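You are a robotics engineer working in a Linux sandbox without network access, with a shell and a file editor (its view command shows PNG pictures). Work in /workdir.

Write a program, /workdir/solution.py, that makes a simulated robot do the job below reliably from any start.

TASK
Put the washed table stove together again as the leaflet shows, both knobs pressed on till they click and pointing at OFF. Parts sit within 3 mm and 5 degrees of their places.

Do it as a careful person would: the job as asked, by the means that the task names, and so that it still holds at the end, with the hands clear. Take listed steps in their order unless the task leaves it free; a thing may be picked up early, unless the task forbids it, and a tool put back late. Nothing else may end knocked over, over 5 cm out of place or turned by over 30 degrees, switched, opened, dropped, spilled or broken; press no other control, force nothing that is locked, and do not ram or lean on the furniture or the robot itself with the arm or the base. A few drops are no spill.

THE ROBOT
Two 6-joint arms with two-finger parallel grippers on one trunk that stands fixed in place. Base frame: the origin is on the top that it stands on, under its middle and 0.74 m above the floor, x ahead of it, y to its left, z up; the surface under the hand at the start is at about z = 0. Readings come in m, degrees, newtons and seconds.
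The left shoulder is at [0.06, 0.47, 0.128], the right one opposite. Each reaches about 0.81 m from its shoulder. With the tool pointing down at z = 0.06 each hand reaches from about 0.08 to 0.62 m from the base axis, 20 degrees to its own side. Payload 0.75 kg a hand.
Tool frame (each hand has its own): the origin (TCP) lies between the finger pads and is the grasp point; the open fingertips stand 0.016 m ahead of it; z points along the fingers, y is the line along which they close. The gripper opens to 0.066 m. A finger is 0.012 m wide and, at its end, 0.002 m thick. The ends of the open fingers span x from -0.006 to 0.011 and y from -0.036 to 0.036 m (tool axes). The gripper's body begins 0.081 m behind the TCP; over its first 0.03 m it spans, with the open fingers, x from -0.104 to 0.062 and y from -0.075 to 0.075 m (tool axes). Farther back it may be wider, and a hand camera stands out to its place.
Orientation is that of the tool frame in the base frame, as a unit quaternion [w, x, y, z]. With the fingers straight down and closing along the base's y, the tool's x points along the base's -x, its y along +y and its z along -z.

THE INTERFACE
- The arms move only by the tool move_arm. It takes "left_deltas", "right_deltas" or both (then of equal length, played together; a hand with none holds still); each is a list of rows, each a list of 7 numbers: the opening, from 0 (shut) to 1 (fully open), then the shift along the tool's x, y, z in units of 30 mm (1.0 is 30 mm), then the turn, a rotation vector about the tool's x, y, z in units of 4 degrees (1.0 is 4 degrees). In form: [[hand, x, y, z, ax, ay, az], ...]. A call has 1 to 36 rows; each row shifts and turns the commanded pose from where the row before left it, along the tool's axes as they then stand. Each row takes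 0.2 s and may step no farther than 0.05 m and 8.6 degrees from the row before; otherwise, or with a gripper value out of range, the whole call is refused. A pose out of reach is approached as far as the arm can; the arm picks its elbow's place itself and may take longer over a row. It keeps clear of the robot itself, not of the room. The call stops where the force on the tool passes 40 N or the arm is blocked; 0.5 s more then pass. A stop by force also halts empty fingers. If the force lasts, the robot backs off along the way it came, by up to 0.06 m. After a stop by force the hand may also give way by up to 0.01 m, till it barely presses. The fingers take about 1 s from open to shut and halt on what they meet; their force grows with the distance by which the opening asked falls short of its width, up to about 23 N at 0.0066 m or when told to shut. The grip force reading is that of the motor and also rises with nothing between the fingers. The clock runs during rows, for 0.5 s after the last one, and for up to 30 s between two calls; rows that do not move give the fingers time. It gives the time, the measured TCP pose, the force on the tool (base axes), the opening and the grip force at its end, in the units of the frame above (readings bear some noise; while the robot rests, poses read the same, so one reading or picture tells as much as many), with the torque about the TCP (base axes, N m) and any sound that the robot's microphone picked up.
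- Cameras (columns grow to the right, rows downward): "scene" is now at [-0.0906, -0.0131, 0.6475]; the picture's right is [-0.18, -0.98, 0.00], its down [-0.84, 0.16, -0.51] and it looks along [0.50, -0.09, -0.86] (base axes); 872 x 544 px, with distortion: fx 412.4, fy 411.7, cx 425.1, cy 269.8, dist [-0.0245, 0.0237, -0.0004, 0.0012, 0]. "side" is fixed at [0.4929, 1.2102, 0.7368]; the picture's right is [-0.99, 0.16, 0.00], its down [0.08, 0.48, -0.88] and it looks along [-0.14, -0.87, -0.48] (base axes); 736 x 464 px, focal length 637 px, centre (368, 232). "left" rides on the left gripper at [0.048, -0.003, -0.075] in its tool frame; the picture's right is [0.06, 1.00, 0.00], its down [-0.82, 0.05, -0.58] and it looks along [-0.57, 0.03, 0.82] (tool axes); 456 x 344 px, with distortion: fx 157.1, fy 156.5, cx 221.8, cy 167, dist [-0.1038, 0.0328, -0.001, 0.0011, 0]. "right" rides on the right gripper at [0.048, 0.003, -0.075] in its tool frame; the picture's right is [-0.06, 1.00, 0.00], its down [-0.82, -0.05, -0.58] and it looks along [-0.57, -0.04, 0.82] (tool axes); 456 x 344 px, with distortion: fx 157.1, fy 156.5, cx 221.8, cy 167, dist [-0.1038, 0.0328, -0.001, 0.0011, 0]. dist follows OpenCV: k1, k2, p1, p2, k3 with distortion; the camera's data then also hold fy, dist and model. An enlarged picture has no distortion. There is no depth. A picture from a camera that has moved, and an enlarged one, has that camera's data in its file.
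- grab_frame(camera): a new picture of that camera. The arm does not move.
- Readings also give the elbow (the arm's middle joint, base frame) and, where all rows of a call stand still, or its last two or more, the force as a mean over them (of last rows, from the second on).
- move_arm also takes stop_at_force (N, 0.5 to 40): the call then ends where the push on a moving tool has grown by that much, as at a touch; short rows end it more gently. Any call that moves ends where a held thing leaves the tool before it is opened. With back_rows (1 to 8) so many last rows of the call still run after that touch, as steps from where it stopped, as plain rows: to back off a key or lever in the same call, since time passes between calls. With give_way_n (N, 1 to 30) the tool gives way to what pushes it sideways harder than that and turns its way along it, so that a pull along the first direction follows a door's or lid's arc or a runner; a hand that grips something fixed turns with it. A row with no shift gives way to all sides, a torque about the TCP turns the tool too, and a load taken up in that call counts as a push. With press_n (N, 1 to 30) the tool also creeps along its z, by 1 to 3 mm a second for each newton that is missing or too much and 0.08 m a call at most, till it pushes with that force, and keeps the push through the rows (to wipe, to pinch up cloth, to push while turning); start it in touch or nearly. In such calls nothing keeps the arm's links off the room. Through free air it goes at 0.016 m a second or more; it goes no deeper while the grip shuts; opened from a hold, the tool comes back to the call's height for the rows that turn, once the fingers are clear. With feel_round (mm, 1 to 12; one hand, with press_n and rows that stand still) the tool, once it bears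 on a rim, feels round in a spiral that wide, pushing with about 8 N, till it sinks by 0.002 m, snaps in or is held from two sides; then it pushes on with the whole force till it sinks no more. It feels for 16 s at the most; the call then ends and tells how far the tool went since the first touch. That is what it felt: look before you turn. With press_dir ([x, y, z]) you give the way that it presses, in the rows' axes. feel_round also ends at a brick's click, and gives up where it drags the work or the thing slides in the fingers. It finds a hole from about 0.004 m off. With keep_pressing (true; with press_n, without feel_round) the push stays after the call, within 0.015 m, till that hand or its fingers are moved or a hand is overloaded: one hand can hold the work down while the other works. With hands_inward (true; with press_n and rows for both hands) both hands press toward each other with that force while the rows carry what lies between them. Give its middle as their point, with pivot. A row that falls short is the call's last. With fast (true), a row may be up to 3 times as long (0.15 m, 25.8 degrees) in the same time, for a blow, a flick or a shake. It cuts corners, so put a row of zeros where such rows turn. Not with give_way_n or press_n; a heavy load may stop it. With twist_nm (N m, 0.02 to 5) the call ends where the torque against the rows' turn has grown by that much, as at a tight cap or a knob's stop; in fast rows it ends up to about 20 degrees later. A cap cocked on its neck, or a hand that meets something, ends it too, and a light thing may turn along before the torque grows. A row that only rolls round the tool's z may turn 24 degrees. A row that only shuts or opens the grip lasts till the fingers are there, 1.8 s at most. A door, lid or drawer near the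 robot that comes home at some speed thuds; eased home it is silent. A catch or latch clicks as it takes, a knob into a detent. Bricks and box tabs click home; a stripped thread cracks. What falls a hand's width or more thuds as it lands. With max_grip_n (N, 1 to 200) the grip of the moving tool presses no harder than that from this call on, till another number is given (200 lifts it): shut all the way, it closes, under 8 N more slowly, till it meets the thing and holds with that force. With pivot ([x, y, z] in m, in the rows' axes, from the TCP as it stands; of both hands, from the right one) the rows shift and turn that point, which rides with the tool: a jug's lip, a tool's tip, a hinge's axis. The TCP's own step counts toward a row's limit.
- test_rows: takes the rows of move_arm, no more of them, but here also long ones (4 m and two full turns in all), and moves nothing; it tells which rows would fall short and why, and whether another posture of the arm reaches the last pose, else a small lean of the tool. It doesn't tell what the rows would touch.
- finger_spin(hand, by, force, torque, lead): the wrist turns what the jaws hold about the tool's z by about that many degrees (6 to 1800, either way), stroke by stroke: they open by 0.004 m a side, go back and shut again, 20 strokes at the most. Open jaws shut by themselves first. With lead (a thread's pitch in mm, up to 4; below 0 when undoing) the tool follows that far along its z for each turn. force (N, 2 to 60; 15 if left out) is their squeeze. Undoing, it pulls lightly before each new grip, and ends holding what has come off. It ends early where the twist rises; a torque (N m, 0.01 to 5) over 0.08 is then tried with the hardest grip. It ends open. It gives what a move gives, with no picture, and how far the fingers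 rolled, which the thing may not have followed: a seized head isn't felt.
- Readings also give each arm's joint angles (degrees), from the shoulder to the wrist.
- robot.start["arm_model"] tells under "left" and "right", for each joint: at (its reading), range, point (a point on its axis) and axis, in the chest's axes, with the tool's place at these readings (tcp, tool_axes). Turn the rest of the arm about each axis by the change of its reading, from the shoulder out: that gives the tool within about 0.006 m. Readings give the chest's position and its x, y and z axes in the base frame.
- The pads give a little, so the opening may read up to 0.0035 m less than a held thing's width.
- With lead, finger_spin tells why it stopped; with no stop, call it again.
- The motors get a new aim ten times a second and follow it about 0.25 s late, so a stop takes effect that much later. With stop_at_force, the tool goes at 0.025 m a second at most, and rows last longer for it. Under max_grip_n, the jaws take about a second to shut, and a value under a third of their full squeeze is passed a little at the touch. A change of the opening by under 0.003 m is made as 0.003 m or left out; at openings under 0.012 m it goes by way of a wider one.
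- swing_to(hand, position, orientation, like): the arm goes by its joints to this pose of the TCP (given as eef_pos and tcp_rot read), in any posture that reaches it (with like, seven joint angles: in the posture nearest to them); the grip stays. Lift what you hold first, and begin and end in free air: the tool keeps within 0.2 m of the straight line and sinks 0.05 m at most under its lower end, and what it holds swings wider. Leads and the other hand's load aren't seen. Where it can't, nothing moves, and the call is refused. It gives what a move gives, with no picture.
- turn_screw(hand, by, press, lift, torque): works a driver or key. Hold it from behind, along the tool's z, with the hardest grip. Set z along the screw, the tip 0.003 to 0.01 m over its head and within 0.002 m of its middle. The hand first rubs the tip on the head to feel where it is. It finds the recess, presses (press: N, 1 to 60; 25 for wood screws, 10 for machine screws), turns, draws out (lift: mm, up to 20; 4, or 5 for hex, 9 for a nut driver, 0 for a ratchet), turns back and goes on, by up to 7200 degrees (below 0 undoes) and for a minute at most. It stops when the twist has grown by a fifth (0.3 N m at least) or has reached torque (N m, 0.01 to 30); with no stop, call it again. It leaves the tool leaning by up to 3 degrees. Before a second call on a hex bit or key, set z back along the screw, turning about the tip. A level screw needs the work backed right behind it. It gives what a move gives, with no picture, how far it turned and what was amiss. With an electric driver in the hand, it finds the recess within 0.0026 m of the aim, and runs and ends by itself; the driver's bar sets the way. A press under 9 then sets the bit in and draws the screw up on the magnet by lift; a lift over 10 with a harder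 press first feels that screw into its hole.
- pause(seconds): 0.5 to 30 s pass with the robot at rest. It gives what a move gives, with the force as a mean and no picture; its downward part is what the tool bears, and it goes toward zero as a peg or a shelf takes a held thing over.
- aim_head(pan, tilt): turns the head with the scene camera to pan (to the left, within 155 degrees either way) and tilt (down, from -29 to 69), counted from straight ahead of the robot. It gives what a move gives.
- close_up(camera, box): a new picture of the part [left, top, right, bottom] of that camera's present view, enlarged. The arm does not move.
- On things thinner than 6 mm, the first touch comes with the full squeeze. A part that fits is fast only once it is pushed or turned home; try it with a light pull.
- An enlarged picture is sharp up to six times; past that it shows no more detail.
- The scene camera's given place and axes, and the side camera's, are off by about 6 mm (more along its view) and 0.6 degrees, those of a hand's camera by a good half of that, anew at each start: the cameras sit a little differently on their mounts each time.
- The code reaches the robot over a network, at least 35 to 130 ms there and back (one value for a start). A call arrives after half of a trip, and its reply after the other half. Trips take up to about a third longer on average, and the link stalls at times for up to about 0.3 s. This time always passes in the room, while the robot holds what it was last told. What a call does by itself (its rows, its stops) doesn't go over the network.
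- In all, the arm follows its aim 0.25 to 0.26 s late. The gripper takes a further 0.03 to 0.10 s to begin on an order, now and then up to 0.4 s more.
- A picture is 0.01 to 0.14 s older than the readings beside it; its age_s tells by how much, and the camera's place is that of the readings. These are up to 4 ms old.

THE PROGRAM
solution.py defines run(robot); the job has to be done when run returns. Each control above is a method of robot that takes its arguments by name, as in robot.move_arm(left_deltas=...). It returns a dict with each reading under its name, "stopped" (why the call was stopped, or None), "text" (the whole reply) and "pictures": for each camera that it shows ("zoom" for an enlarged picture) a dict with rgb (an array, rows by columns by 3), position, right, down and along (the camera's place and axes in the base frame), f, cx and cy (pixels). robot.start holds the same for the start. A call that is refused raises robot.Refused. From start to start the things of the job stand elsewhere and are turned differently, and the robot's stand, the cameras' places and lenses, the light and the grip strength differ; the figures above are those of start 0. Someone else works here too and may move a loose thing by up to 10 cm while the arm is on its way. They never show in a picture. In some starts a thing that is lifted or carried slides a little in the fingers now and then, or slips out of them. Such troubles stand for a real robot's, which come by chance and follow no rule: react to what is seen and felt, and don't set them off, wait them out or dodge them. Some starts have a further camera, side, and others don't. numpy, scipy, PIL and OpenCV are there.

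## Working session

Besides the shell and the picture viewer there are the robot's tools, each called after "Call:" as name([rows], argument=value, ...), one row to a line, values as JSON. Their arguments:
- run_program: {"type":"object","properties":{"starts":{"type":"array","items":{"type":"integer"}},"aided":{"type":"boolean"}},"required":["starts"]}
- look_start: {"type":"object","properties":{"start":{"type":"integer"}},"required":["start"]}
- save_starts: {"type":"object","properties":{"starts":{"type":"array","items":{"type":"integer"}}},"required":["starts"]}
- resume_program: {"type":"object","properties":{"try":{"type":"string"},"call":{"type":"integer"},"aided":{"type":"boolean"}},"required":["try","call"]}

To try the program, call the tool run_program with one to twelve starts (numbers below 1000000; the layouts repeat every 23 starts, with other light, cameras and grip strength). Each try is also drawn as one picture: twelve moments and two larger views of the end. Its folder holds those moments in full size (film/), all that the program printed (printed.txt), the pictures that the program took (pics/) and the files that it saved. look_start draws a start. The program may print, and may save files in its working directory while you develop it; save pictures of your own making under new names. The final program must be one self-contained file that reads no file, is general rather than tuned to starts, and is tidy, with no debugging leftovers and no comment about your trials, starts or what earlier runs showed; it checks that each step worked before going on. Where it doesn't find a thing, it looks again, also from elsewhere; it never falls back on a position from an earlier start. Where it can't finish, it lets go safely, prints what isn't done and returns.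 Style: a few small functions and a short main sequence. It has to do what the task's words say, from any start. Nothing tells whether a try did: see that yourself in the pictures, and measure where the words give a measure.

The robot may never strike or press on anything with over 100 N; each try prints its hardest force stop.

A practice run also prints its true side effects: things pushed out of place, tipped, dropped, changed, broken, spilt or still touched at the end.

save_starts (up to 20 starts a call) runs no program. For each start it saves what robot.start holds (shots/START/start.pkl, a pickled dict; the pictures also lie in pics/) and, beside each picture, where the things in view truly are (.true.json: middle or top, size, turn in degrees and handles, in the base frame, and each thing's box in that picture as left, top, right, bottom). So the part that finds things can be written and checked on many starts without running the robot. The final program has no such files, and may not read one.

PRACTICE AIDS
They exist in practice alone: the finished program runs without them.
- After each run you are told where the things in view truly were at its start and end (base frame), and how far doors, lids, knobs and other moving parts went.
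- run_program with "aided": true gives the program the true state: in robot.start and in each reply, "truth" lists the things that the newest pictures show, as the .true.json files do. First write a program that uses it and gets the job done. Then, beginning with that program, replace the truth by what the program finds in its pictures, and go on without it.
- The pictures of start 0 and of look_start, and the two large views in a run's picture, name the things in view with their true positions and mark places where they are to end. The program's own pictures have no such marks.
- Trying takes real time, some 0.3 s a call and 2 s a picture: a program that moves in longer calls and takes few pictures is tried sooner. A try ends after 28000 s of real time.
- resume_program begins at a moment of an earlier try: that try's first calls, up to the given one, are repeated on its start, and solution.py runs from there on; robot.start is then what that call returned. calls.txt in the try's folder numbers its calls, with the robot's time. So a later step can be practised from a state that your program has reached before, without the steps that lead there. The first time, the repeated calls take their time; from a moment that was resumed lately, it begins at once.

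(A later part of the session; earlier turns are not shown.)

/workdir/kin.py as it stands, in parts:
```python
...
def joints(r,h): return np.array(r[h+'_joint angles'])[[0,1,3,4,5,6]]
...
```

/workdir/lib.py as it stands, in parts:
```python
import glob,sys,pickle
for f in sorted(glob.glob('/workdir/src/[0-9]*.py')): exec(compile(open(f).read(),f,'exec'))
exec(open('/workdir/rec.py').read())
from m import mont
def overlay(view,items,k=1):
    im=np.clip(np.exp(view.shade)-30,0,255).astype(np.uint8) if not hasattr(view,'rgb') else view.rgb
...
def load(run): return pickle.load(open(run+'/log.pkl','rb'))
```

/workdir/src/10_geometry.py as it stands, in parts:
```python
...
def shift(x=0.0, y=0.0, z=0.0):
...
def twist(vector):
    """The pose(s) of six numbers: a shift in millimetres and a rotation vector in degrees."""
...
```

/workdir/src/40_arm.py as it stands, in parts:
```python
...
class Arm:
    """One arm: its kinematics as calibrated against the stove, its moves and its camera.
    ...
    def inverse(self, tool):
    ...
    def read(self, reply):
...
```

View /workdir/v/a.png

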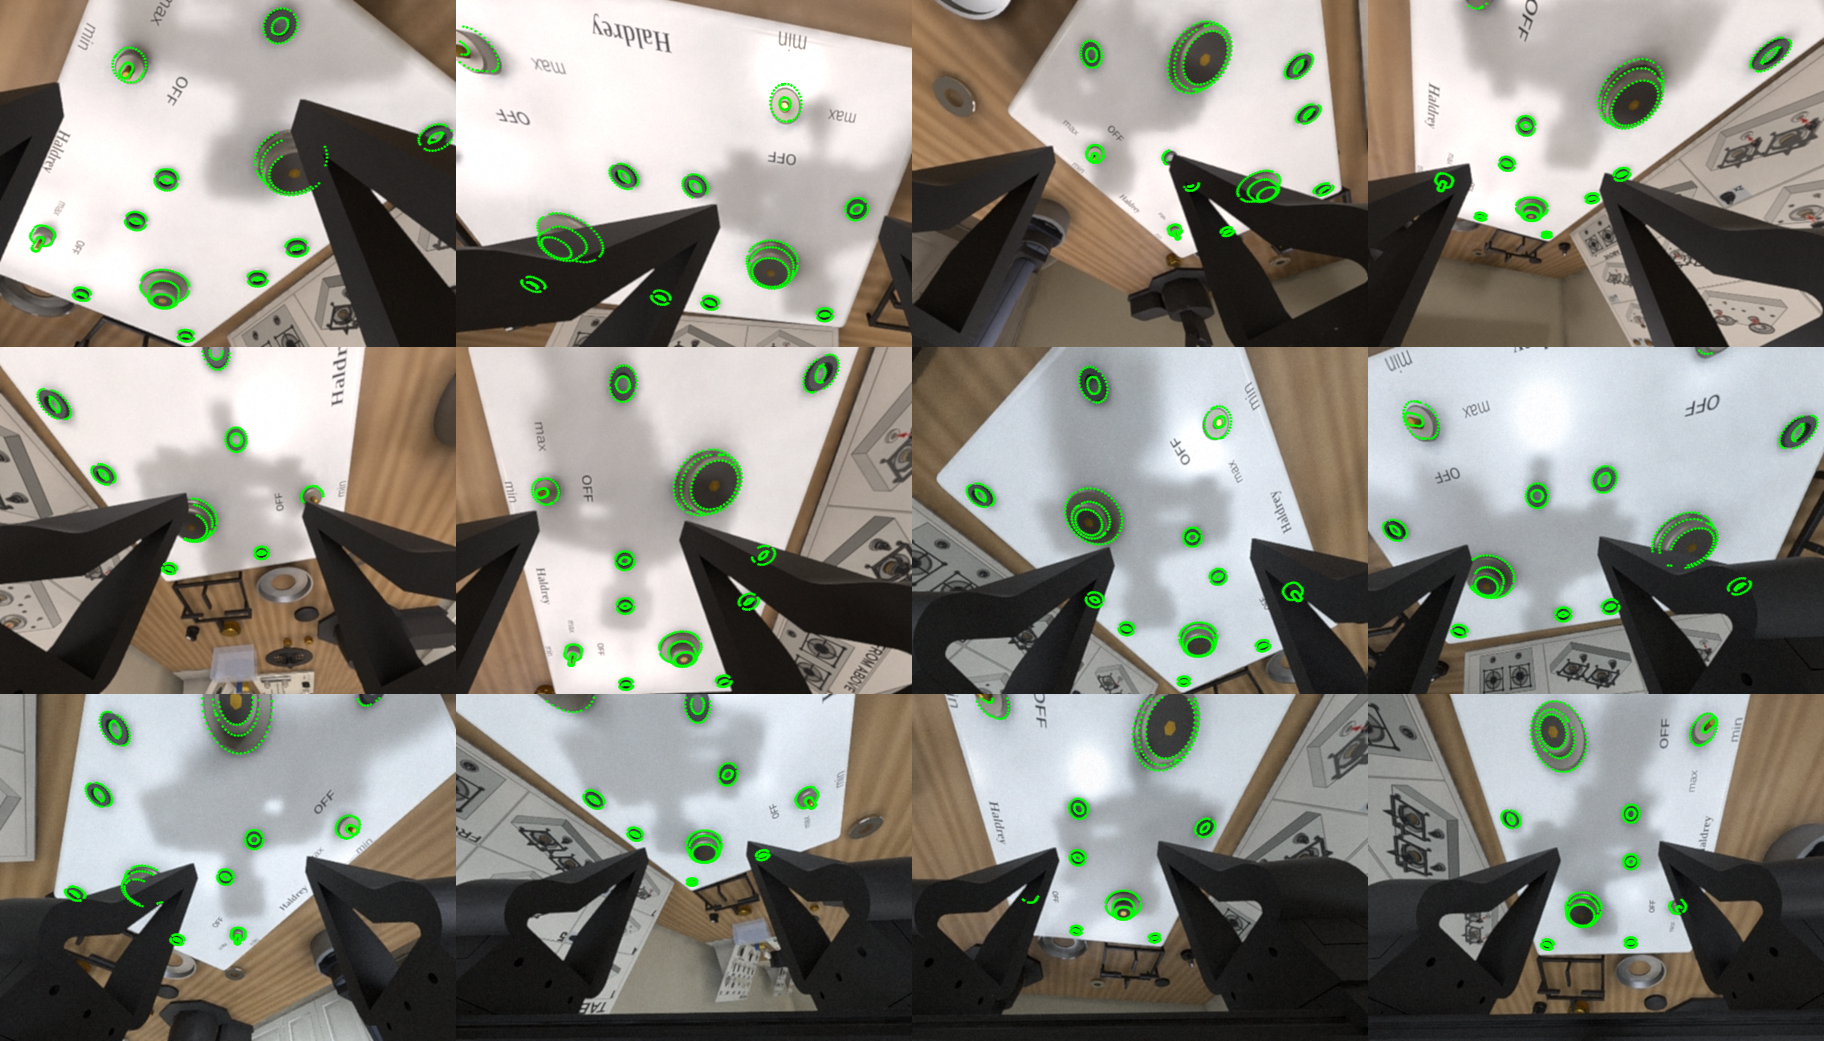

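View /workdir/v/b.png

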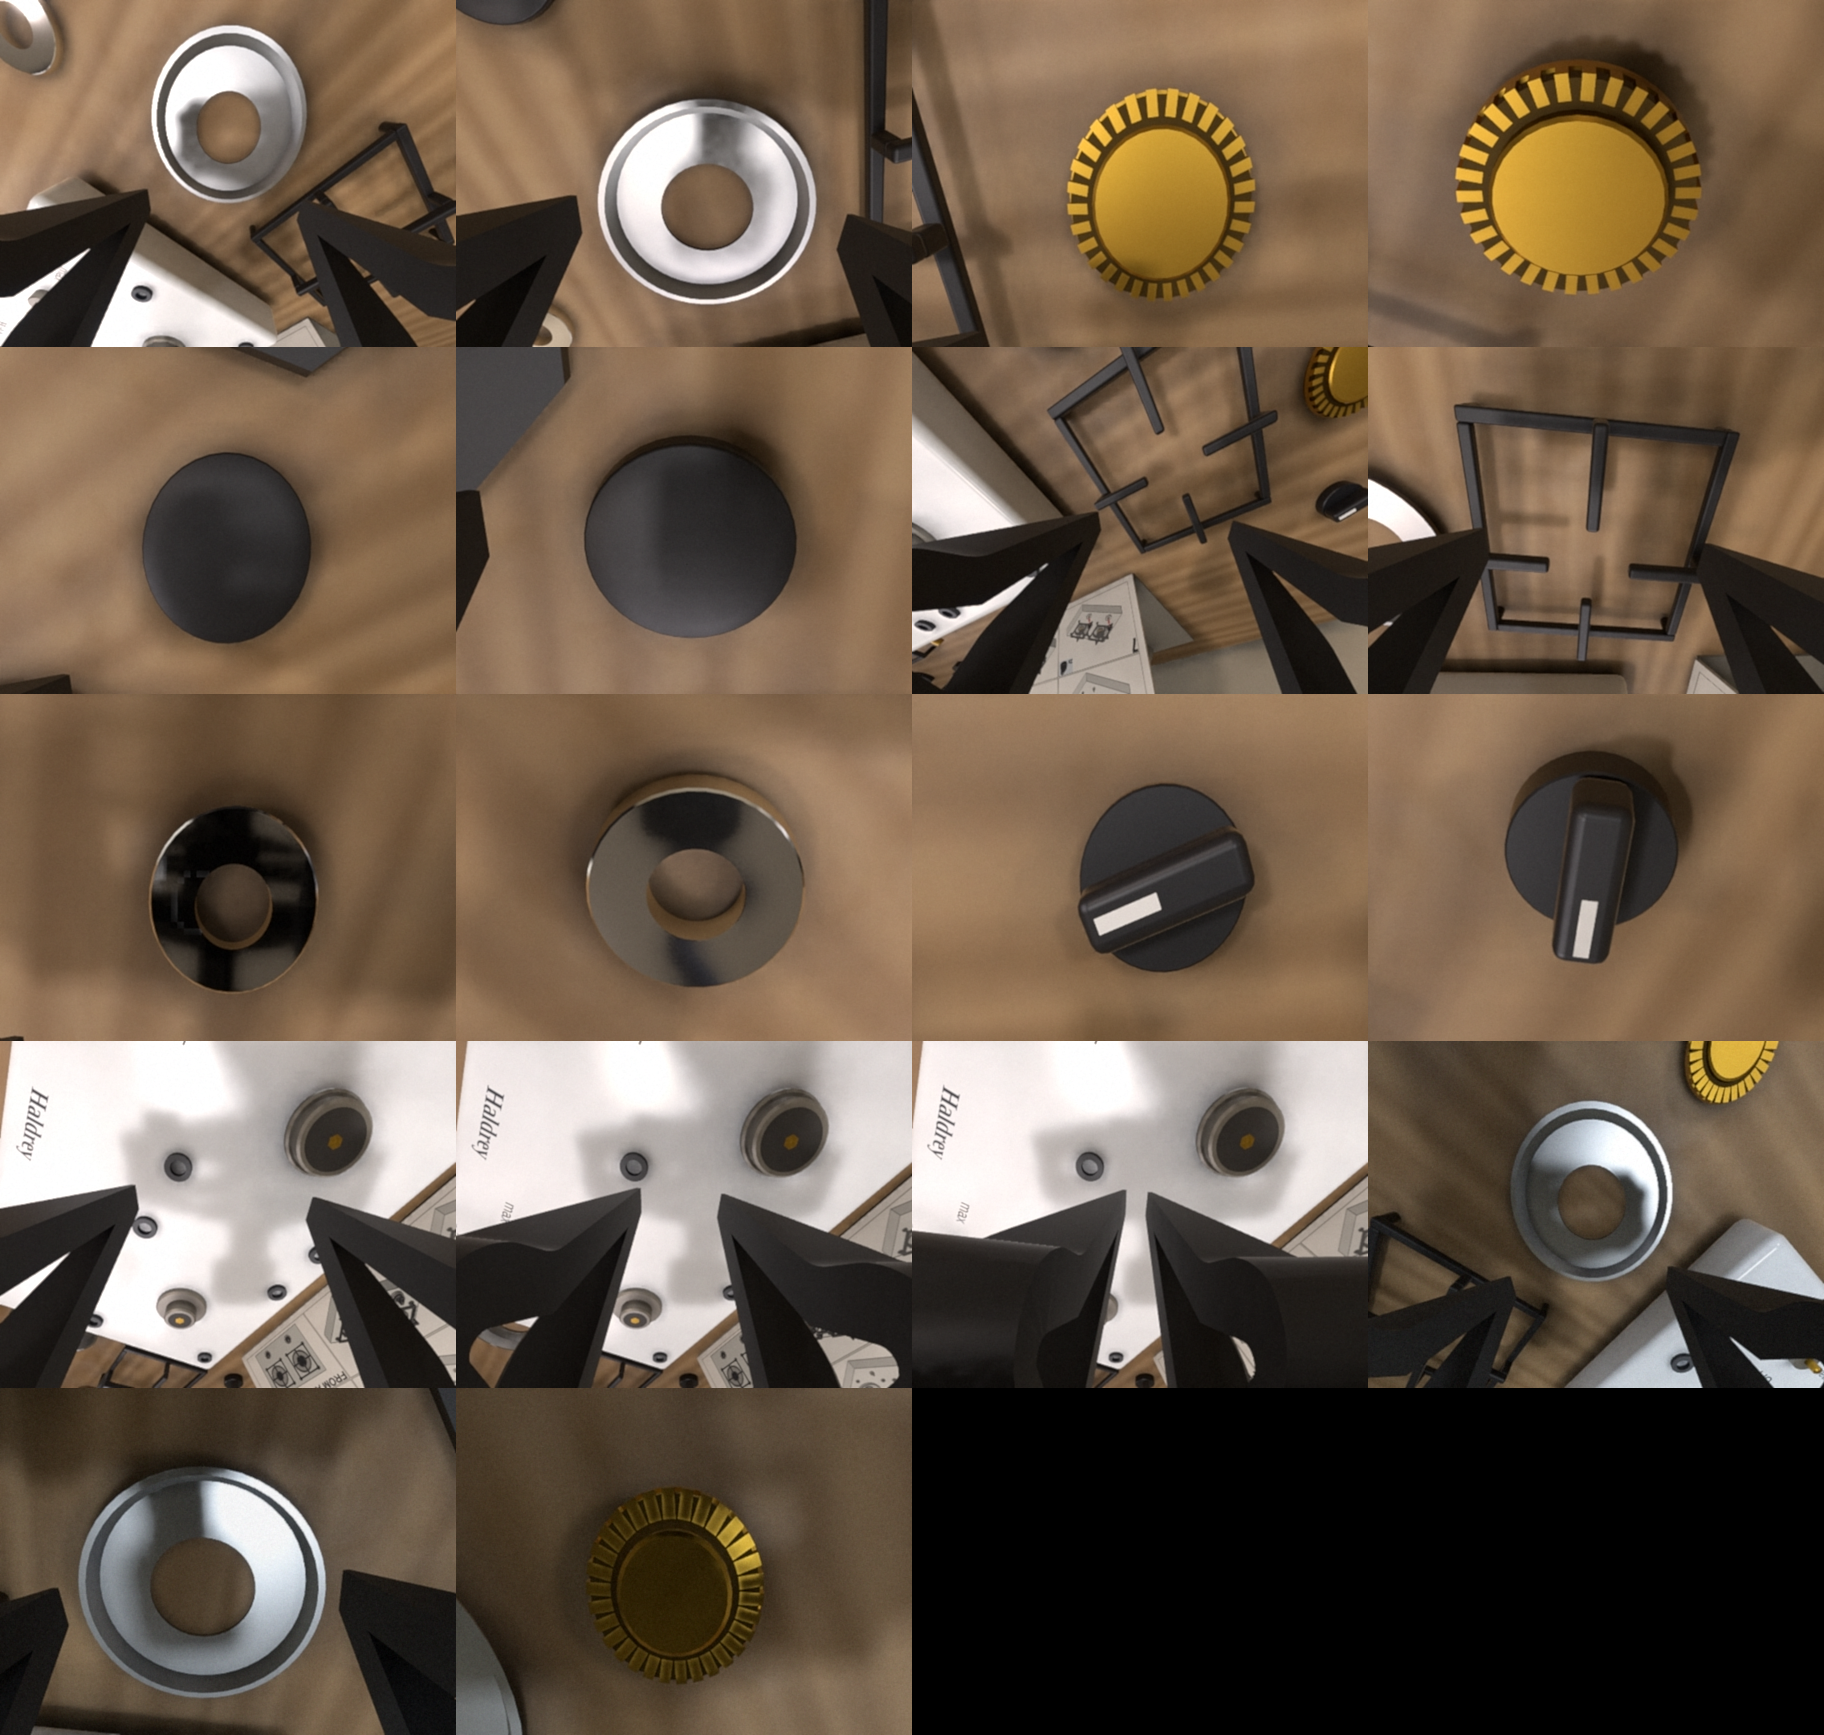

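```bash
cd /workdir; cat > a8.py <<'E'
from lib import *
log,ex=load(sys.argv[1])
class R: start=log[0][2]
arms={s:Arm(R,s) for s in('left','right')};cmd={}
for i,(n,k,r) in enumerate(log):
    if n=='swing_to':
        h=k['hand'];c=shift(*k['position']);c[:3,:3]=Rotation.from_quat(np.roll(k['orientation'],-1)).as_matrix();cmd[h]=c;arms[h].read(r)
    if n=='move_arm':
        h='left' if 'left_deltas' in k else 'right';a=arms[h];q0=a.joints;c0=a.inverse(cmd[h])
        for row in k[h+'_deltas']: cmd[h]=cmd[h]@twist(np.array(row[1:])*[30,30,30,4,4,4])
        a.read(r);extra=[x for x in r if x not in log[0][2] and 'allow' not in x]
        if int(sys.argv[2])<=i<int(sys.argv[3]) or extra or r['stopped']: print(i,h[0],len(k[h+'_deltas']),'%.1f'%r['time'],'dq',np.clip(a.joints-q0,-9.99,9.99),'lead',a.inverse(cmd[h])-a.joints,a.joints.round(0).astype(int),[(x,r[x]) for x in extra],r[h+'_ft_force'])
E
python3 a8.py runs/006_start17 17 52; python3 a8.py runs/006_start17 124 140 | tail -7
```

```text
2 l 22 5.8 dq [ 9.99 -9.99  9.99 -0.12 -9.99  9.99] lead [-0.03 -1.00 -0.08  0.12 -0.23 -0.03] [  0 -22  98   0 103   0] [('left_mean force', [6.06, -0.58, 5.75]), ('right_mean force', [-0.36, -0.4, -1.23])] [7.1, -1.4, 5.9]
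4 r 11 9.3 dq [-9.99 -9.99  3.80 -0.04  9.99 -9.99] lead [-0.24 -0.74 -0.25  0.12  0.29 -0.18] [  0 -22  98   0 103   0] [('left_mean force', [6.16, -0.8, 4.43]), ('right_mean force', [6.97, 0.45, 4.48])] [6.9, 0.1, 3.5]
5 l 21 14.0 dq [-9.99  9.99 -9.99  0.06 -9.99 -0.24] lead [-0.17 -0.09 -1.24  0.18 -0.10 -0.02] [-66  12  80   0  88   0] [('left_mean force', [-4.51, 8.96, -2.22]), ('right_mean force', [5.85, 0.62, 2.9])] [-4.8, 9.6, -3.0]
7 l 14 17.7 dq [-1.55  5.60 -4.31  4.60 -1.88 -9.99] lead [-0.30 -0.32 -0.92  0.19  0.19 -0.14] [-67  18  76   5  86 -69] [('left_mean force', [-3.77, 10.65, -3.4]), ('right_mean force', [5.12, 0.51, 2.02])] [-4.0, 10.9, -3.4]
9 l 25 23.4 dq [ 0.01  0.69 -1.19 -0.29  0.55  9.99] lead [-0.11 -0.36 -0.69 -0.06  0.17  0.51] [-67  19  75   4  87  71] [('left_mean force', [-1.52, 3.97, -0.23]), ('right_mean force', [3.53, 0.76, 1.39])] [0.6, -0.2, 2.6]
11 l 15 27.2 dq [ 0.13 -3.67  6.23  0.04 -9.99 -9.99] lead [-0.14 -1.64 -0.27 -0.04 -0.26  0.28] [-67  15  81   4  65   1] [('left_mean force', [5.02, -12.73, 1.85]), ('right_mean force', [3.32, 0.47, 0.95])] [4.8, -10.2, 2.1]
13 l 25 33.0 dq [-0.05  9.99 -9.99 -0.09  9.99 -9.99] lead [-0.11 -0.64 -0.37 -0.09 -0.11 -0.14] [ -67   31   59    4   90 -138] [('left_mean force', [-5.05, 12.34, -3.23]), ('right_mean force', [2.56, 0.25, 1.22])] [-4.7, 11.1, -3.7]
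15 l 30 39.9 dq [-2.16  2.10 -4.46  4.81  9.99  9.99] lead [-0.02 -0.61 -0.41  0.06  0.02  0.56] [-70  33  55   9 101  30] [('left_mean force', [-5.34, 14.33, -4.44]), ('right_mean force', [2.04, 0.25, 0.82])] [-4.3, 13.3, -4.0]
17 l 12 43.1 dq [ 9.99 -9.99  9.99 -4.48 -9.99 -9.99] lead [ 0.80 -1.08  0.04 -0.23 -0.49  0.78] [-53  -9 115   5  74   1] [('left_mean force', [4.56, -6.92, 1.34]), ('right_mean force', [0.16, 0.11, -0.51])] [5.6, -7.4, 1.8]
18 l 7 45.1 dq [ 1.03  3.04  4.00 -0.30 -6.44  1.05] lead [ 0.34  0.12 -0.50 -0.04  0.02  0.75] [-52  -6 119   4  68   2] [('left_mean force', [-0.16, -0.94, 4.12]), ('right_mean force', [0.56, 0.07, -0.62])] [-0.1, -0.4, 4.8]
19 l 4 46.4 dq [-0.24 -0.22 -1.25  0.12  0.93 -0.30] lead [-0.11 -1.25 -0.78  0.24  0.11  0.22] [-53  -6 118   4  69   1] [('left_mean force', [1.61, -1.25, -5.71]), ('right_mean force', [0.5, 0.24, -0.15])] [1.9, -2.0, -5.9]
20 l 4 47.8 dq [-0.37 -0.38  1.13  0.41 -0.68 -0.21] lead [ 0.04 -0.85 -0.19 -0.09 -0.12  0.30] [-53  -7 119   5  68   1] [('left_mean force', [5.56, -6.77, 0.86]), ('right_mean force', [0.72, 0.26, -0.39])] [4.3, -7.1, 0.5]
21 l 4 49.1 dq [ 0.35  0.81 -0.49 -0.32  0.27  0.47] lead [ 0.08  0.13 -1.11 -0.30  0.38  0.32] [-53  -6 118   4  68   2] [('left_mean force', [-4.81, 5.69, -2.12]), ('right_mean force', [0.6, 0.18, -0.02])] [-4.8, 6.1, -2.0]
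23 l 13 52.4 dq [ 6.87 -9.79  3.40 -0.23  6.06  9.99] lead [ 0.45 -0.89 -0.41 -0.07  0.29  0.67] [-46 -16 122   4  75  68] [('left_mean force', [4.87, -5.96, 0.29]), ('right_mean force', [0.48, 0.19, -0.16])] [6.1, -6.9, 0.8]
24 l 7 54.3 dq [ 0.64  2.96  3.86  0.18 -6.86  0.77] lead [ 0.19 -0.07 -0.38  0.17  0.38  0.25] [-45 -13 126   4  68  69] [('left_mean force', [-0.22, -1.09, 3.91]), ('right_mean force', [0.85, 0.09, -0.19])] [0.4, -0.1, 5.0]
25 l 4 55.7 dq [-0.17 -1.10  0.06  0.31  0.89 -0.79] lead [-0.15 -0.95 -0.41 -0.10  0.58  0.23] [-45 -14 126   5  69  68] [('left_mean force', [5.88, -5.16, -1.3]), ('right_mean force', [0.36, -0.04, 0.07])] [5.7, -5.3, -1.7]
26 l 4 57.0 dq [-0.25  1.05 -0.01 -0.32 -0.28  0.39] lead [ 0.00 -0.08 -0.43 -0.25  0.07  0.61] [-45 -13 126   4  68  69] [('left_mean force', [0.15, 0.78, 3.27]), ('right_mean force', [0.66, -0.01, -0.29])] [0.6, 0.3, 3.8]
27 l 4 58.4 dq [ 0.20 -0.89  0.08 -0.09 -0.13  0.35] lead [ 0.19 -1.11 -0.53  0.09  0.18  0.24] [-45 -14 126   4  68  69] [('left_mean force', [3.21, -4.34, -3.03]), ('right_mean force', [0.47, 0.56, -0.17])] [2.6, -3.7, -3.6]
29 l 19 62.8 dq [ 9.99  9.99 -9.99  0.10  4.82 -9.99] lead [-0.04  0.03 -0.98  0.13  0.05 -0.22] [-14   4 104   4  73   1] [('left_mean force', [-8.08, 1.9, -2.04]), ('right_mean force', [0.21, 0.25, -0.07])] [-8.9, 2.1, -2.0]
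30 l 7 64.8 dq [-0.30  2.03  4.30  0.19 -6.41 -0.73] lead [-0.22 -0.24 -0.21 -0.03 -0.22  0.44] [-14   6 109   5  67   0] [('left_mean force', [0.65, 0.25, 4.19]), ('right_mean force', [0.47, -0.38, 0.37])] [0.2, 0.0, 4.0]
31 l 4 66.1 dq [ 0.10 -0.66 -0.36 -0.45  0.35  1.36] lead [-0.01 -1.25 -1.07  0.06  0.16  0.15] [-14   5 108   4  67   2] [('left_mean force', [1.97, -0.43, -5.92]), ('right_mean force', [0.51, 0.21, 0.22])] [2.4, -0.3, -5.5]
32 l 4 67.5 dq [ 0.02  0.39  0.86  0.48 -0.72 -0.92] lead [-0.06  0.15 -0.80  0.07  0.26 -0.03] [-14   5 109   5  66   1] [('left_mean force', [0.56, -0.29, 4.02]), ('right_mean force', [0.48, -0.01, 0.03])] [1.0, 0.5, 4.3]
33 l 4 68.8 dq [-0.12  0.25 -1.54 -0.26  1.02  0.29] lead [-0.23 -0.11 -1.00 -0.06  0.33  0.31] [-14   6 108   4  67   1] [('left_mean force', [-7.99, 2.48, -1.53]), ('right_mean force', [0.04, -0.01, -0.02])] [-8.2, 2.6, -1.4]
35 l 13 72.0 dq [ 5.98 -9.75  6.39  0.12  3.39  9.99] lead [ 0.17 -0.91 -0.76 -0.11  0.61  0.49] [ -8  -4 114   4  71  67] [('left_mean force', [9.54, -1.87, 0.12]), ('right_mean force', [0.5, 0.04, -0.17])] [8.7, -2.4, -0.1]
36 l 6 73.8 dq [ 0.35  3.28  2.46 -0.25 -5.55  0.78] lead [-0.01  0.03 -0.39  0.09  0.11 -0.11] [ -8  -1 116   4  65  67] [('left_mean force', [0.35, -0.6, 4.01]), ('right_mean force', [0.31, -0.04, 0.3])] [0.2, -0.7, 5.1]
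37 l 4 75.2 dq [-0.20 -0.60  0.09  0.08  0.24 -0.94] lead [-0.24 -1.24 -0.10  0.41 -0.13 -0.17] [ -8  -2 116   4  65  67] [('left_mean force', [8.43, -0.66, -1.92]), ('right_mean force', [0.3, 0.2, -0.18])] [7.1, -0.2, -2.0]
38 l 4 76.5 dq [-0.10  0.23  0.47  0.50 -0.16  0.24] lead [-0.13  0.07 -0.28  0.03 -0.20  0.34] [ -8  -1 117   5  65  67] [('left_mean force', [0.04, -0.08, 4.31]), ('right_mean force', [0.39, 0.17, 0.29])] [0.8, 1.2, 2.8]
39 l 4 77.9 dq [ 0.18 -0.25 -0.59 -0.29 -0.10  0.33] lead [ 0.04 -1.18 -0.88 -0.26 -0.18  0.11] [ -8  -2 116   5  65  67] [('left_mean force', [1.59, -0.43, -4.79]), ('right_mean force', [0.26, 0.13, -0.33])] [3.0, -0.4, -4.1]
41 l 11 80.7 dq [-9.99 -9.99  9.99 -0.40  8.97 -9.99] lead [ 0.32 -0.50 -0.39  0.06  0.43  0.56] [-36 -33 139   4  74   0] [('left_mean force', [5.57, -3.01, 0.5]), ('right_mean force', [0.46, 0.11, -0.1])] [7.3, -3.4, 0.6]
42 l 6 82.5 dq [ 0.67  3.78  4.30  0.35 -7.02  1.25] lead [ 0.42  0.28 -0.70  0.22  0.09  0.57] [-35 -29 143   4  67   1] [('left_mean force', [0.39, -0.96, 3.96]), ('right_mean force', [0.43, 0.02, -0.16])] [0.4, -0.7, 2.7]
43 l 4 83.8 dq [-0.17 -1.52 -0.91  0.06  0.58 -0.70] lead [ 0.22 -0.23 -1.09  0.12  0.17  0.48] [-35 -30 142   5  68   0] [('left_mean force', [1.72, -0.32, -5.44]), ('right_mean force', [-0.45, -0.12, 0.08])] [2.1, -0.3, -5.0]
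44 l 4 85.2 dq [-0.23  1.67  1.02 -0.22 -0.73  0.32] lead [ 0.48  0.40 -0.50  0.04 -0.03  0.86] [-36 -29 143   4  67   1] [('left_mean force', [0.17, 0.24, 4.07]), ('right_mean force', [0.22, 0.27, -0.3])] [-0.5, 1.1, 3.1]
45 l 4 86.5 dq [ 0.13 -1.33 -0.90  0.44  0.81 -0.15] lead [ 0.85 -0.44 -1.02 -0.07 -0.03  1.00] [-35 -30 142   5  68   1] [('left_mean force', [0.95, -1.1, -5.81]), ('right_mean force', [0.13, -0.19, 0.09])] [1.4, -1.4, -5.9]
47 l 13 89.8 dq [ 9.99 -9.99  1.08 -0.42  9.99  9.99] lead [-0.46 -0.26 -0.36  0.04  0.11 -0.35] [-20 -41 143   4  78  76] [('left_mean force', [4.93, -2.66, 0.59]), ('right_mean force', [0.48, -0.13, 0.22])] [4.1, -2.1, 0.0]
48 l 6 91.5 dq [-1.99  2.79  4.11  0.17 -6.38 -2.37] lead [-0.02  0.72  0.06 -0.02 -0.93  0.27] [-22 -38 147   4  71  73] [('left_mean force', [0.14, 0.86, 3.58]), ('right_mean force', [0.36, -0.03, 0.08])] [-0.1, 1.3, 3.9]
49 l 4 92.9 dq [ 1.16 -1.00  0.41 -0.37 -0.75  1.92] lead [-0.25 -0.10  0.06  0.08 -0.71 -0.23] [-21 -39 148   4  71  75] [('left_mean force', [3.96, -2.3, 3.13]), ('right_mean force', [0.22, 0.03, -0.04])] [4.1, -2.1, 2.1]
50 l 4 94.2 dq [ 0.09 -0.10  0.21 -0.05  0.04  0.11] lead [-1.07  1.97 -0.14  0.64 -0.03 -1.65] [-21 -39 148   4  71  75] [('left_mean force', [-0.04, -0.15, 2.0]), ('right_mean force', [0.43, -0.15, 0.15])] [0.3, -0.5, 1.9]
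51 l 4 95.6 dq [-0.94  0.70 -0.56  0.44  0.01 -1.82] lead [-0.71  1.95 -0.78  0.55  0.14 -0.84] [-22 -38 147   5  71  74] [('left_mean force', [-3.6, 2.63, -2.72]), ('right_mean force', [0.1, -0.12, 0.0])] [-3.8, 2.2, -2.3]
53 l 12 98.6 dq [-9.99  9.99 -9.99  0.38  8.35 -9.99] lead [ 0.10  1.56 -0.60  0.08 -0.09  0.28] [-35  11  91   5  79   0] [('left_mean force', [-7.18, 5.55, -2.36]), ('right_mean force', [0.1, -0.04, 0.24])] [-7.3, 6.2, -3.1]
54 l 6 100.3 dq [ 0.70  0.70  4.83 -0.51 -5.93  1.71] lead [ 0.46  1.91 -0.34 -0.07 -0.22  0.09] [-34  12  96   4  73   2] [('left_mean force', [0.16, -0.38, 3.99]), ('right_mean force', [0.02, -0.15, 0.1])] [1.0, -0.1, 3.9]
55 l 4 101.7 dq [ 0.33  0.44 -1.08  0.02  0.54 -0.50] lead [ 0.25  1.81 -1.00  0.15  0.10 -0.40] [-34  12  95   4  74   1] [('left_mean force', [-8.05, 5.43, -2.57]), ('right_mean force', [0.15, -0.21, 0.19])] [-8.1, 5.1, -2.2]
56 l 4 103.0 dq [-0.05 -0.19  0.60 -0.02 -0.29 -0.29] lead [-0.15  0.50 -0.26  0.20 -0.28 -0.20] [-34  12  95   4  73   1] [('left_mean force', [10.64, -6.81, 0.32]), ('right_mean force', [0.12, 0.26, -0.18])] [11.0, -6.7, 0.1]
57 l 4 104.4 dq [-0.38 -0.02 -0.24  0.10 -0.05 -0.04] lead [ 0.07  2.02 -1.27  0.15  0.39  0.43] [-34  12  95   4  73   1] [('left_mean force', [-7.77, 5.36, -2.1]), ('right_mean force', [-0.01, -0.13, 0.06])] [-7.3, 5.8, -1.7]
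59 l 13 107.6 dq [ 5.71 -8.23  5.20 -0.14  3.54  9.99] lead [ 0.16  0.48 -0.00  0.24  0.00  0.02] [-29   4 100   4  77  67] [('left_mean force', [9.3, -5.44, -0.29]), ('right_mean force', [-0.04, 0.16, 0.04])] [9.8, -5.5, -0.5]
60 l 7 109.6 dq [ 0.00  1.61  4.38  0.17 -6.22 -0.66] lead [ 0.02  1.77 -0.23  0.16 -0.18 -0.14] [-29   5 105   5  70  66] [('left_mean force', [0.56, -0.13, 4.01]), ('right_mean force', [0.36, -0.09, -0.05])] [1.2, -1.2, 4.3]
61 l 4 110.9 dq [-0.35 -0.71 -0.34 -0.33  0.55  0.46] lead [-0.01  0.98 -1.11  0.22  0.09  0.04] [-29   4 104   4  71  67] [('left_mean force', [2.21, -0.75, -5.95]), ('right_mean force', [-0.28, 0.23, -0.25])] [2.0, -0.7, -6.4]
62 l 4 112.3 dq [ 0.04  0.97  0.32  0.41 -0.55 -0.48] lead [ 0.39  2.02 -0.32  0.26 -0.09 -0.09] [-29   5 105   5  70  66] [('left_mean force', [0.56, -0.53, 3.99]), ('right_mean force', [0.25, 0.16, 0.04])] [0.0, -0.8, 3.9]
63 l 4 113.6 dq [ 0.00 -0.22 -0.77  0.02  0.73  0.15] lead [ 0.55  0.48 -0.76 -0.12  0.01  0.43] [-29   5 104   5  71  66] [('left_mean force', [1.62, -1.3, -6.37]), ('right_mean force', [0.04, -0.01, -0.17])] [1.5, -0.3, -5.9]
65 l 15 117.2 dq [-9.99 -9.99  9.99  0.97 -0.72 -9.99] lead [ 0.79  0.51  0.17 -1.27 -0.71  0.94] [-83 -10 120   6  71   1] [('left_mean force', [1.49, -9.08, -0.75]), ('right_mean force', [-0.01, -0.06, -0.24])] [2.1, -9.5, -0.7]
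66 l 6 119.0 dq [ 0.26  3.11  3.62 -0.78 -6.36  0.42] lead [ 1.26  1.20  0.21 -1.65 -0.67  1.82] [-83  -6 123   5  64   1] [('left_mean force', [-0.48, -0.63, 3.88]), ('right_mean force', [0.0, 0.22, 0.46])] [-0.3, 0.6, 4.4]
67 l 4 120.3 dq [-0.01 -1.25  0.32 -0.18  0.04  0.27] lead [ 1.49  0.34 -0.07 -1.85 -0.16  2.04] [-83  -8 124   5  64   1] [('left_mean force', [0.56, -8.3, -2.48]), ('right_mean force', [0.14, 0.27, 0.09])] [1.2, -9.1, -2.3]
68 l 4 121.7 dq [ 0.70  0.87 -0.50 -0.58  0.03  0.62] lead [ 1.03  1.41 -0.85 -1.46 -0.19  1.64] [-82  -7 123   4  64   2] [('left_mean force', [-1.35, 7.17, -1.52]), ('right_mean force', [0.03, 0.38, 0.19])] [-1.6, 7.5, -0.8]
69 l 4 123.0 dq [-0.42 -0.41  0.15  0.35  0.27 -0.39] lead [ 0.74  0.09  0.23 -1.22 -0.48  1.24] [-82  -7 123   4  64   2] [('left_mean force', [1.56, -9.21, -0.55]), ('right_mean force', [0.24, 0.15, -0.14])] [0.7, -9.2, -0.5]
71 l 13 126.3 dq [ 7.74 -9.88  3.54  0.14  5.68  9.99] lead [ 1.08  0.61 -0.10 -1.32 -0.16  1.56] [-75 -17 127   5  70  70] [('left_mean force', [1.91, -8.12, -0.37]), ('right_mean force', [-0.12, 0.06, -0.1])] [3.4, -7.9, 0.2]
72 l 7 128.2 dq [-0.05  3.68  3.77  0.08 -6.75 -0.24] lead [ 1.22  1.34 -0.26 -1.50 -0.01  1.72] [-75 -13 131   5  63  69] [('left_mean force', [-0.26, -0.59, 4.39]), ('right_mean force', [-0.11, -0.01, 0.07])] [0.0, -1.0, 3.5]
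73 l 4 129.6 dq [ 0.14 -1.40 -0.35 -0.38  0.69  0.29] lead [ 1.22  0.68 -1.07 -1.50  0.45  1.59] [-75 -15 130   4  64  70] [('left_mean force', [0.4, -2.05, -5.63]), ('right_mean force', [0.23, -0.15, 0.18])] [1.3, -2.3, -5.6]
74 l 4 130.9 dq [ 0.13  1.40  0.31  0.21 -0.08 -0.53] lead [ 1.10  1.41 -0.19 -1.31 -0.02  1.59] [-74 -13 131   4  64  69] [('left_mean force', [0.39, 0.41, 3.65]), ('right_mean force', [0.53, 0.12, -0.25])] [0.4, 0.1, 3.2]
75 l 4 132.3 dq [-0.34 -1.09 -0.72 -0.08  0.07  0.74] lead [ 1.07  0.44 -0.58 -1.24 -0.05  1.66] [-75 -15 130   4  64  70] [('left_mean force', [0.97, -1.33, -6.51]), ('right_mean force', [0.07, 0.2, 0.0])] [0.5, -0.9, -6.2]
77 l 24 137.7 dq [ 9.99  9.99 -9.99 -2.00  9.99 -9.99] lead [-0.68  0.77 -0.11  0.83 -0.11 -1.01] [-10  24  77   2  81   3] [('left_mean force', [-11.11, 2.29, -2.59]), ('right_mean force', [0.15, -0.27, 0.23])] [-11.8, 2.4, -2.5]
78 l 6 139.5 dq [-2.58  0.05  5.58  2.10 -6.35 -2.80] lead [-0.34  0.96 -0.44  0.79  0.09 -0.48] [-12  24  82   4  75   0] [('left_mean force', [5.6, -1.06, 2.28]), ('right_mean force', [0.02, 0.28, -0.21])] [6.0, -0.8, 1.7]
79 l 4 140.8 dq [ 0.60  0.05 -1.81 -0.06  0.89  0.83] lead [-0.11  1.10 -0.95  0.82  0.39 -0.39] [-12  24  80   4  76   1] [('left_mean force', [-8.69, 1.65, -2.59]), ('right_mean force', [0.01, 0.15, 0.04])] [-7.6, 2.1, -2.5]
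80 l 4 142.2 dq [ 0.02  0.01  0.86  0.09 -0.39 -0.27] lead [-0.15  1.23 -0.33  0.76  0.08 -0.82] [-12  24  81   4  75   1] [('left_mean force', [3.49, -0.91, 3.13]), ('right_mean force', [0.03, -0.02, -0.17])] [3.9, -1.4, 3.4]
81 l 4 143.5 dq [-0.01 -0.04 -0.91 -0.23  0.71 -0.13] lead [-0.18  1.40 -0.79  0.74  0.07 -0.71] [-12  24  80   4  76   1] [('left_mean force', [-11.24, 2.39, -1.66]), ('right_mean force', [-0.14, -0.2, -0.03])] [-11.7, 2.4, -1.7]
83 l 13 146.8 dq [ 4.40 -8.54  8.59  0.22  0.52  9.99] lead [-0.00 -0.11 -0.16  0.69  0.17 -0.33] [-7 15 89  4 77 66] [('left_mean force', [12.72, -2.16, -0.29]), ('right_mean force', [0.17, 0.1, -0.09])] [13.4, -3.5, -0.5]
84 l 6 148.5 dq [ 0.21  1.47  2.91 -0.23 -4.74  0.26] lead [-0.03  1.33  0.12  0.88 -0.66 -0.62] [-7 17 92  4 72 66] [('left_mean force', [0.38, -0.64, 3.95]), ('right_mean force', [0.42, 0.17, 0.19])] [0.3, 0.5, 3.7]
85 l 4 149.9 dq [ 0.00 -0.04  0.68  0.00 -0.88 -0.37] lead [-0.06  1.41 -0.28  1.27 -0.11 -0.92] [-7 17 93  4 71 65] [('left_mean force', [2.08, -0.35, 3.66]), ('right_mean force', [0.01, -0.1, -0.28])] [2.1, -0.1, 3.5]
86 l 4 151.2 dq [ 0.01  0.15 -0.70  0.47  0.43  0.06] lead [-0.10  1.34 -0.97  0.98  0.52 -0.49] [-7 17 92  5 71 65] [('left_mean force', [-8.28, 0.98, -1.28]), ('right_mean force', [-0.02, 0.17, 0.36])] [-6.6, 0.6, -1.4]
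87 l 4 152.6 dq [-0.08 -0.01  0.26 -0.23  0.52  0.17] lead [-0.30 -0.13  0.07  0.73  0.12 -0.62] [-7 17 92  4 72 66] [('left_mean force', [11.12, -0.99, -1.71]), ('right_mean force', [0.22, -0.18, 0.26])] [12.4, -0.8, -1.8]
89 l 21 157.4 dq [-9.99  9.99 -9.99  1.50  9.99 -9.99] lead [ 0.85  1.29 -0.91 -0.83  0.19  0.12] [-66  36  51   6  93  -3] [('left_mean force', [-5.62, 12.2, -3.2]), ('right_mean force', [-0.11, 0.18, 0.07])] [-3.8, 7.2, -1.2]
90 l 3 158.6 dq [ 0.01  0.01 -0.02  0.00  0.01  0.01] lead [ 0.84  1.28 -0.89 -0.83  0.18  0.11] [-66  36  51   6  93  -3] [('left_mean force', [-3.62, 7.29, -1.33]), ('right_mean force', [0.11, 0.06, 0.15])] [-3.5, 7.9, -2.1]
91 l 3 159.7 dq [ 0.00 -0.00  0.02 -0.00 -0.02 -0.00] lead [ 0.84  1.28 -0.91 -0.83  0.20  0.12] [-66  36  51   6  93  -3] [('left_mean force', [-3.11, 6.8, -1.33]), ('right_mean force', [0.08, 0.01, -0.43])] [-3.3, 7.1, -1.1]
93 l 3 161.3 dq [ 0.07  0.08 -0.15 -0.16  0.11 -0.19] lead [ 0.77  1.20 -0.76 -0.67  0.09  0.31] [-66  36  51   6  94  -4] [('left_mean force', [-4.54, 9.32, -2.33]), ('right_mean force', [0.14, -0.04, -0.16])] [-4.7, 9.2, -2.1]
94 l 3 162.5 dq [ 0.01  0.01 -0.02  0.00  0.01  0.01] lead [ 0.76  1.19 -0.74 -0.67  0.08  0.29] [-66  36  51   6  94  -4] [('left_mean force', [-4.04, 9.0, -1.91]), ('right_mean force', [0.12, -0.1, -0.06])] [-4.4, 9.1, -2.3]
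96 l 3 164.1 dq [ 0.01  0.04 -0.05  0.00  0.01  0.01] lead [ 0.76  1.15 -0.69 -0.67  0.08  0.29] [-66  36  51   6  94  -4] [('left_mean force', [-3.55, 7.51, -1.28]), ('right_mean force', [0.01, 0.0, 0.04])] [-3.3, 7.2, -1.0]
97 l 3 165.2 dq [ 0.00  0.00  0.00  0.00  0.00  0.00] lead [ 0.76  1.15 -0.69 -0.67  0.08  0.29] [-66  36  51   6  94  -4] [('left_mean force', [-3.04, 6.44, -1.2]), ('right_mean force', [-0.3, 0.14, 0.0])] [-3.2, 6.3, -1.8]
99 l 3 167.2 dq [-0.03  0.11 -0.17  0.09  0.14 -0.17] lead [ 0.78  1.04 -0.52 -0.76 -0.06  0.46] [-66  36  50   6  94  -4] [('left_mean force', [-3.53, 7.53, -1.32]), ('right_mean force', [-0.1, -0.09, -0.06])] [-3.8, 7.0, -1.4]
100 l 26 173.0 dq [ 9.99 -9.99  9.99 -3.32  9.99  5.66] lead [-1.00  0.82 -0.41  1.00  0.25 -0.94] [ -1 -22  98   3 104   2] [('left_mean force', [6.89, -0.24, 4.16]), ('right_mean force', [-0.09, 0.1, 0.26])] [7.4, -0.2, 4.8]
101 r 20 177.6 dq [ 9.99  9.99 -9.99  0.29 -9.99 -0.24] lead [ 0.07  0.12 -1.68 -0.06  0.46  0.08] [ 61  12  80   0  87   0] [('left_mean force', [6.14, 0.0, 2.96]), ('right_mean force', [-4.45, -6.4, -1.07])] [-3.7, -5.9, -1.3]
103 r 14 181.1 dq [ 1.52  6.50 -3.26 -3.13 -4.52  9.99] lead [ 0.32 -0.40 -0.83 -0.21  0.03  0.11] [63 19 77 -3 83 72] [('left_mean force', [5.33, 0.26, 2.72]), ('right_mean force', [-4.48, -8.54, -1.15])] [-2.7, -7.5, -0.7]
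105 r 25 186.9 dq [ 1.21 -1.18  1.64 -0.46 -0.75 -9.99] lead [-0.05 -1.68 -0.19  0.02 -0.09 -0.27] [ 64  18  79  -3  82 -68] [('left_mean force', [4.05, 0.23, 1.81]), ('right_mean force', [2.91, 6.04, -2.46])] [2.3, 5.0, -2.5]
107 r 15 190.7 dq [-0.12 -3.37  5.08 -0.17 -9.99  9.99] lead [-0.24 -1.77  0.07 -0.03 -0.53  0.06] [64 14 84 -4 60  2] [('left_mean force', [3.99, 0.25, 1.54]), ('right_mean force', [5.77, 11.87, 1.28])] [5.9, 11.6, 0.2]
109 r 25 196.4 dq [-0.42  9.99 -9.99  0.33  9.99  9.99] lead [-0.19 -0.54 -0.49  0.03  0.03  0.27] [ 63  29  63  -3  86 142] [('left_mean force', [2.63, 0.25, 0.74]), ('right_mean force', [-6.46, -12.44, -3.63])] [-6.2, -13.1, -3.7]
111 r 30 203.2 dq [ 1.88  2.57 -5.56 -4.53  9.99 -9.99] lead [ 0.13 -0.48 -0.60 -0.26  0.09 -0.01] [ 65  32  57  -8  98 -27] [('left_mean force', [2.47, 0.36, 0.3]), ('right_mean force', [-4.88, -10.77, -3.0])] [-2.8, -7.4, -1.8]
113 r 14 206.8 dq [-9.99 -9.99  9.99  4.29 -9.99  9.99] lead [-0.50 -0.95 -0.23  0.09 -0.01 -0.06] [ 44 -22 127  -3  73   3] [('left_mean force', [1.93, 0.24, 0.79]), ('right_mean force', [4.36, 4.77, 2.57])] [5.1, 6.1, 1.6]
114 r 7 208.8 dq [-0.84  3.15  3.78  0.25 -5.61 -0.57] lead [-0.05  0.24 -0.24 -0.01 -0.40 -0.35] [ 43 -19 131  -3  68   2] [('left_mean force', [0.98, -0.22, -0.32]), ('right_mean force', [-0.03, 0.1, 3.42])] [-1.0, -0.6, 3.1]
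115 r 4 210.2 dq [ 0.44 -0.63  0.15 -0.16 -0.44 -0.01] lead [ 0.20 -0.74 -0.40 -0.14 -0.35  0.17] [ 44 -20 131  -3  67   2] [('left_mean force', [0.54, -0.09, -0.45]), ('right_mean force', [3.82, 2.91, -0.93])] [3.2, 2.1, -1.4]
116 r 4 211.5 dq [ 0.18  1.20 -0.73  0.12  0.11  0.29] lead [ 0.03 -0.12 -0.83  0.01  0.09  0.01] [ 44 -19 130  -3  67   3] [('left_mean force', [0.85, -0.09, -0.38]), ('right_mean force', [-3.06, -3.72, -2.57])] [-1.2, -2.6, -1.1]
117 r 4 213.1 dq [-0.36 -1.55  1.12 -0.32 -0.33 -0.75] lead [-0.03 -0.74 -0.38  0.08 -0.15  0.19] [ 44 -20 131  -4  67   2] [('left_mean force', [0.63, 0.0, -0.45]), ('right_mean force', [5.09, 5.93, 1.23])] [4.7, 6.1, 1.6]
119 r 13 216.3 dq [-9.49 -9.07  0.63  0.38  8.63 -9.99] lead [-0.19 -0.80 -0.13 -0.03  0.46 -0.24] [ 34 -29 132  -3  76 -67] [('left_mean force', [0.92, 0.2, -0.22]), ('right_mean force', [5.37, 4.13, 0.15])] [4.8, 3.4, 0.8]
120 r 7 218.2 dq [ 0.05  2.59  4.81 -0.19 -6.36 -0.41] lead [-0.40 -0.14 -0.01  0.05 -0.15 -0.27] [ 34 -27 137  -3  69 -67] [('left_mean force', [0.56, 0.1, 0.01]), ('right_mean force', [-0.14, 0.3, 4.17])] [-0.9, 0.5, 5.4]
121 r 4 219.6 dq [-0.24 -1.88  0.39  0.28 -0.12 -0.21] lead [-0.38 -0.40 -0.28  0.06 -0.15 -0.09] [ 34 -29 137  -3  69 -67] [('left_mean force', [0.74, -0.08, 0.1]), ('right_mean force', [5.19, 4.26, 2.34])] [5.5, 4.6, 1.8]
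122 r 4 220.9 dq [-0.28  1.96 -0.80 -0.37 -0.06  0.61] lead [-0.07  0.18 -0.76  0.03 -0.10 -0.12] [ 34 -27 136  -4  69 -67] [('left_mean force', [0.42, -0.2, -0.02]), ('right_mean force', [-4.27, -3.1, -3.31])] [-6.0, -4.1, -3.7]
123 r 4 222.3 dq [ 0.89 -1.14  0.99  0.02  0.08  0.23] lead [-0.42 -0.89 -0.22  0.38  0.38 -1.19] [ 34 -28 137  -3  69 -67] [('left_mean force', [1.05, -0.42, 0.09]), ('right_mean force', [6.7, 3.43, -0.22])] [6.6, 3.9, -1.0]
125 r 9 224.7 dq [ 9.99 -2.52 -1.21  0.54  3.39  9.99] lead [ 3.10 -1.30 -0.30 -0.00  0.08  0.49] [ 69 -30 136  -3  73   2] [('left_mean force', [0.99, 0.11, 0.02]), ('right_mean force', [11.66, 5.26, -4.51]), ('the right upper arm leant on something, up to 33 N', ''), ('hardest press of base, trunk or arm so far', '33 N')] [13.9, 6.0, -4.6]
126 r 7 226.7 dq [ 6.50  2.25  6.03 -0.46 -7.18  1.97] lead [ 0.11 -0.09  0.08 -0.13 -0.49 -0.20] [ 76 -28 142  -3  65   4] [('left_mean force', [0.73, -0.3, -0.06]), ('right_mean force', [0.82, 0.16, 4.48]), ('the right upper arm leant on something, up to 32 N', ''), ('hardest press of base, trunk or arm so far', '33 N')] [0.6, -0.2, 4.8]
127 r 5 228.2 dq [-2.86 -1.40 -0.78  0.25 -0.11 -1.04] lead [-0.25 -0.29 -0.75 -0.10 -0.45 -0.25] [ 73 -29 141  -3  65   3] [('left_mean force', [0.37, 0.08, 0.04]), ('right_mean force', [-0.53, 0.57, -3.83]), ('the right upper arm leant on something, up to 5 N', ''), ('hardest press of base, trunk or arm so far', '33 N')] [-0.5, 0.3, -4.5]
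128 r 4 229.6 dq [ 0.08  2.23  0.60 -0.48 -0.15  0.83] lead [-0.46  0.09 -0.18 -0.00 -0.27 -0.33] [ 73 -27 142  -4  65   4] [('left_mean force', [1.03, -0.09, -0.13]), ('right_mean force', [-0.3, -0.35, 4.13]), ('hardest press of base, trunk or arm so far', '33 N')] [-1.1, -0.8, 3.0]
129 r 4 230.9 dq [-0.01 -1.96 -0.67  0.14  0.35 -0.06] lead [-0.65 -0.37 -0.94  0.36  0.06 -1.15] [ 73 -29 141  -4  65   4] [('left_mean force', [0.41, -0.25, 0.04]), ('right_mean force', [0.53, 1.43, -6.22]), ('hardest press of base, trunk or arm so far', '33 N')] [0.7, 1.7, -7.2]
131 r 13 233.1 dq [-6.65 -1.87  0.72  0.57  5.34 -9.99] lead [ -7.07  -8.91   0.12  -0.05   5.34 -35.68] [ 66 -31 142  -3  71 -35] [('the right upper arm leant on something, up to 42 N', ''), ('hardest press of base, trunk or arm so far', '41 N'), ('stops so far', '1, the hardest at 40 N'), ('stopped in row 8 (right hand)', 'the force on the tool passed its limit at 40 N (the readings are from after the stop); the commanded pose is now the measured one')] [1.4, -2.0, 1.5]
123 r 4 222.3 dq [ 0.89 -1.14  0.99  0.02  0.08  0.23] lead [-0.42 -0.89 -0.22  0.38  0.38 -1.19] [ 34 -28 137  -3  69 -67] [('left_mean force', [1.05, -0.42, 0.09]), ('right_mean force', [6.7, 3.43, -0.22])] [6.6, 3.9, -1.0]
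125 r 9 224.7 dq [ 9.99 -2.52 -1.21  0.54  3.39  9.99] lead [ 3.10 -1.30 -0.30 -0.00  0.08  0.49] [ 69 -30 136  -3  73   2] [('left_mean force', [0.99, 0.11, 0.02]), ('right_mean force', [11.66, 5.26, -4.51]), ('the right upper arm leant on something, up to 33 N', ''), ('hardest press of base, trunk or arm so far', '33 N')] [13.9, 6.0, -4.6]
126 r 7 226.7 dq [ 6.50  2.25  6.03 -0.46 -7.18  1.97] lead [ 0.11 -0.09  0.08 -0.13 -0.49 -0.20] [ 76 -28 142  -3  65   4] [('left_mean force', [0.73, -0.3, -0.06]), ('right_mean force', [0.82, 0.16, 4.48]), ('the right upper arm leant on something, up to 32 N', ''), ('hardest press of base, trunk or arm so far', '33 N')] [0.6, -0.2, 4.8]
127 r 5 228.2 dq [-2.86 -1.40 -0.78  0.25 -0.11 -1.04] lead [-0.25 -0.29 -0.75 -0.10 -0.45 -0.25] [ 73 -29 141  -3  65   3] [('left_mean force', [0.37, 0.08, 0.04]), ('right_mean force', [-0.53, 0.57, -3.83]), ('the right upper arm leant on something, up to 5 N', ''), ('hardest press of base, trunk or arm so far', '33 N')] [-0.5, 0.3, -4.5]
128 r 4 229.6 dq [ 0.08  2.23  0.60 -0.48 -0.15  0.83] lead [-0.46  0.09 -0.18 -0.00 -0.27 -0.33] [ 73 -27 142  -4  65   4] [('left_mean force', [1.03, -0.09, -0.13]), ('right_mean force', [-0.3, -0.35, 4.13]), ('hardest press of base, trunk or arm so far', '33 N')] [-1.1, -0.8, 3.0]
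129 r 4 230.9 dq [-0.01 -1.96 -0.67  0.14  0.35 -0.06] lead [-0.65 -0.37 -0.94  0.36  0.06 -1.15] [ 73 -29 141  -4  65   4] [('left_mean force', [0.41, -0.25, 0.04]), ('right_mean force', [0.53, 1.43, -6.22]), ('hardest press of base, trunk or arm so far', '33 N')] [0.7, 1.7, -7.2]
131 r 13 233.1 dq [-6.65 -1.87  0.72  0.57  5.34 -9.99] lead [ -7.07  -8.91   0.12  -0.05   5.34 -35.68] [ 66 -31 142  -3  71 -35] [('the right upper arm leant on something, up to 42 N', ''), ('hardest press of base, trunk or arm so far', '41 N'), ('stops so far', '1, the hardest at 40 N'), ('stopped in row 8 (right hand)', 'the force on the tool passed its limit at 40 N (the readings are from after the stop); the commanded pose is now the measured one')] [1.4, -2.0, 1.5]
```

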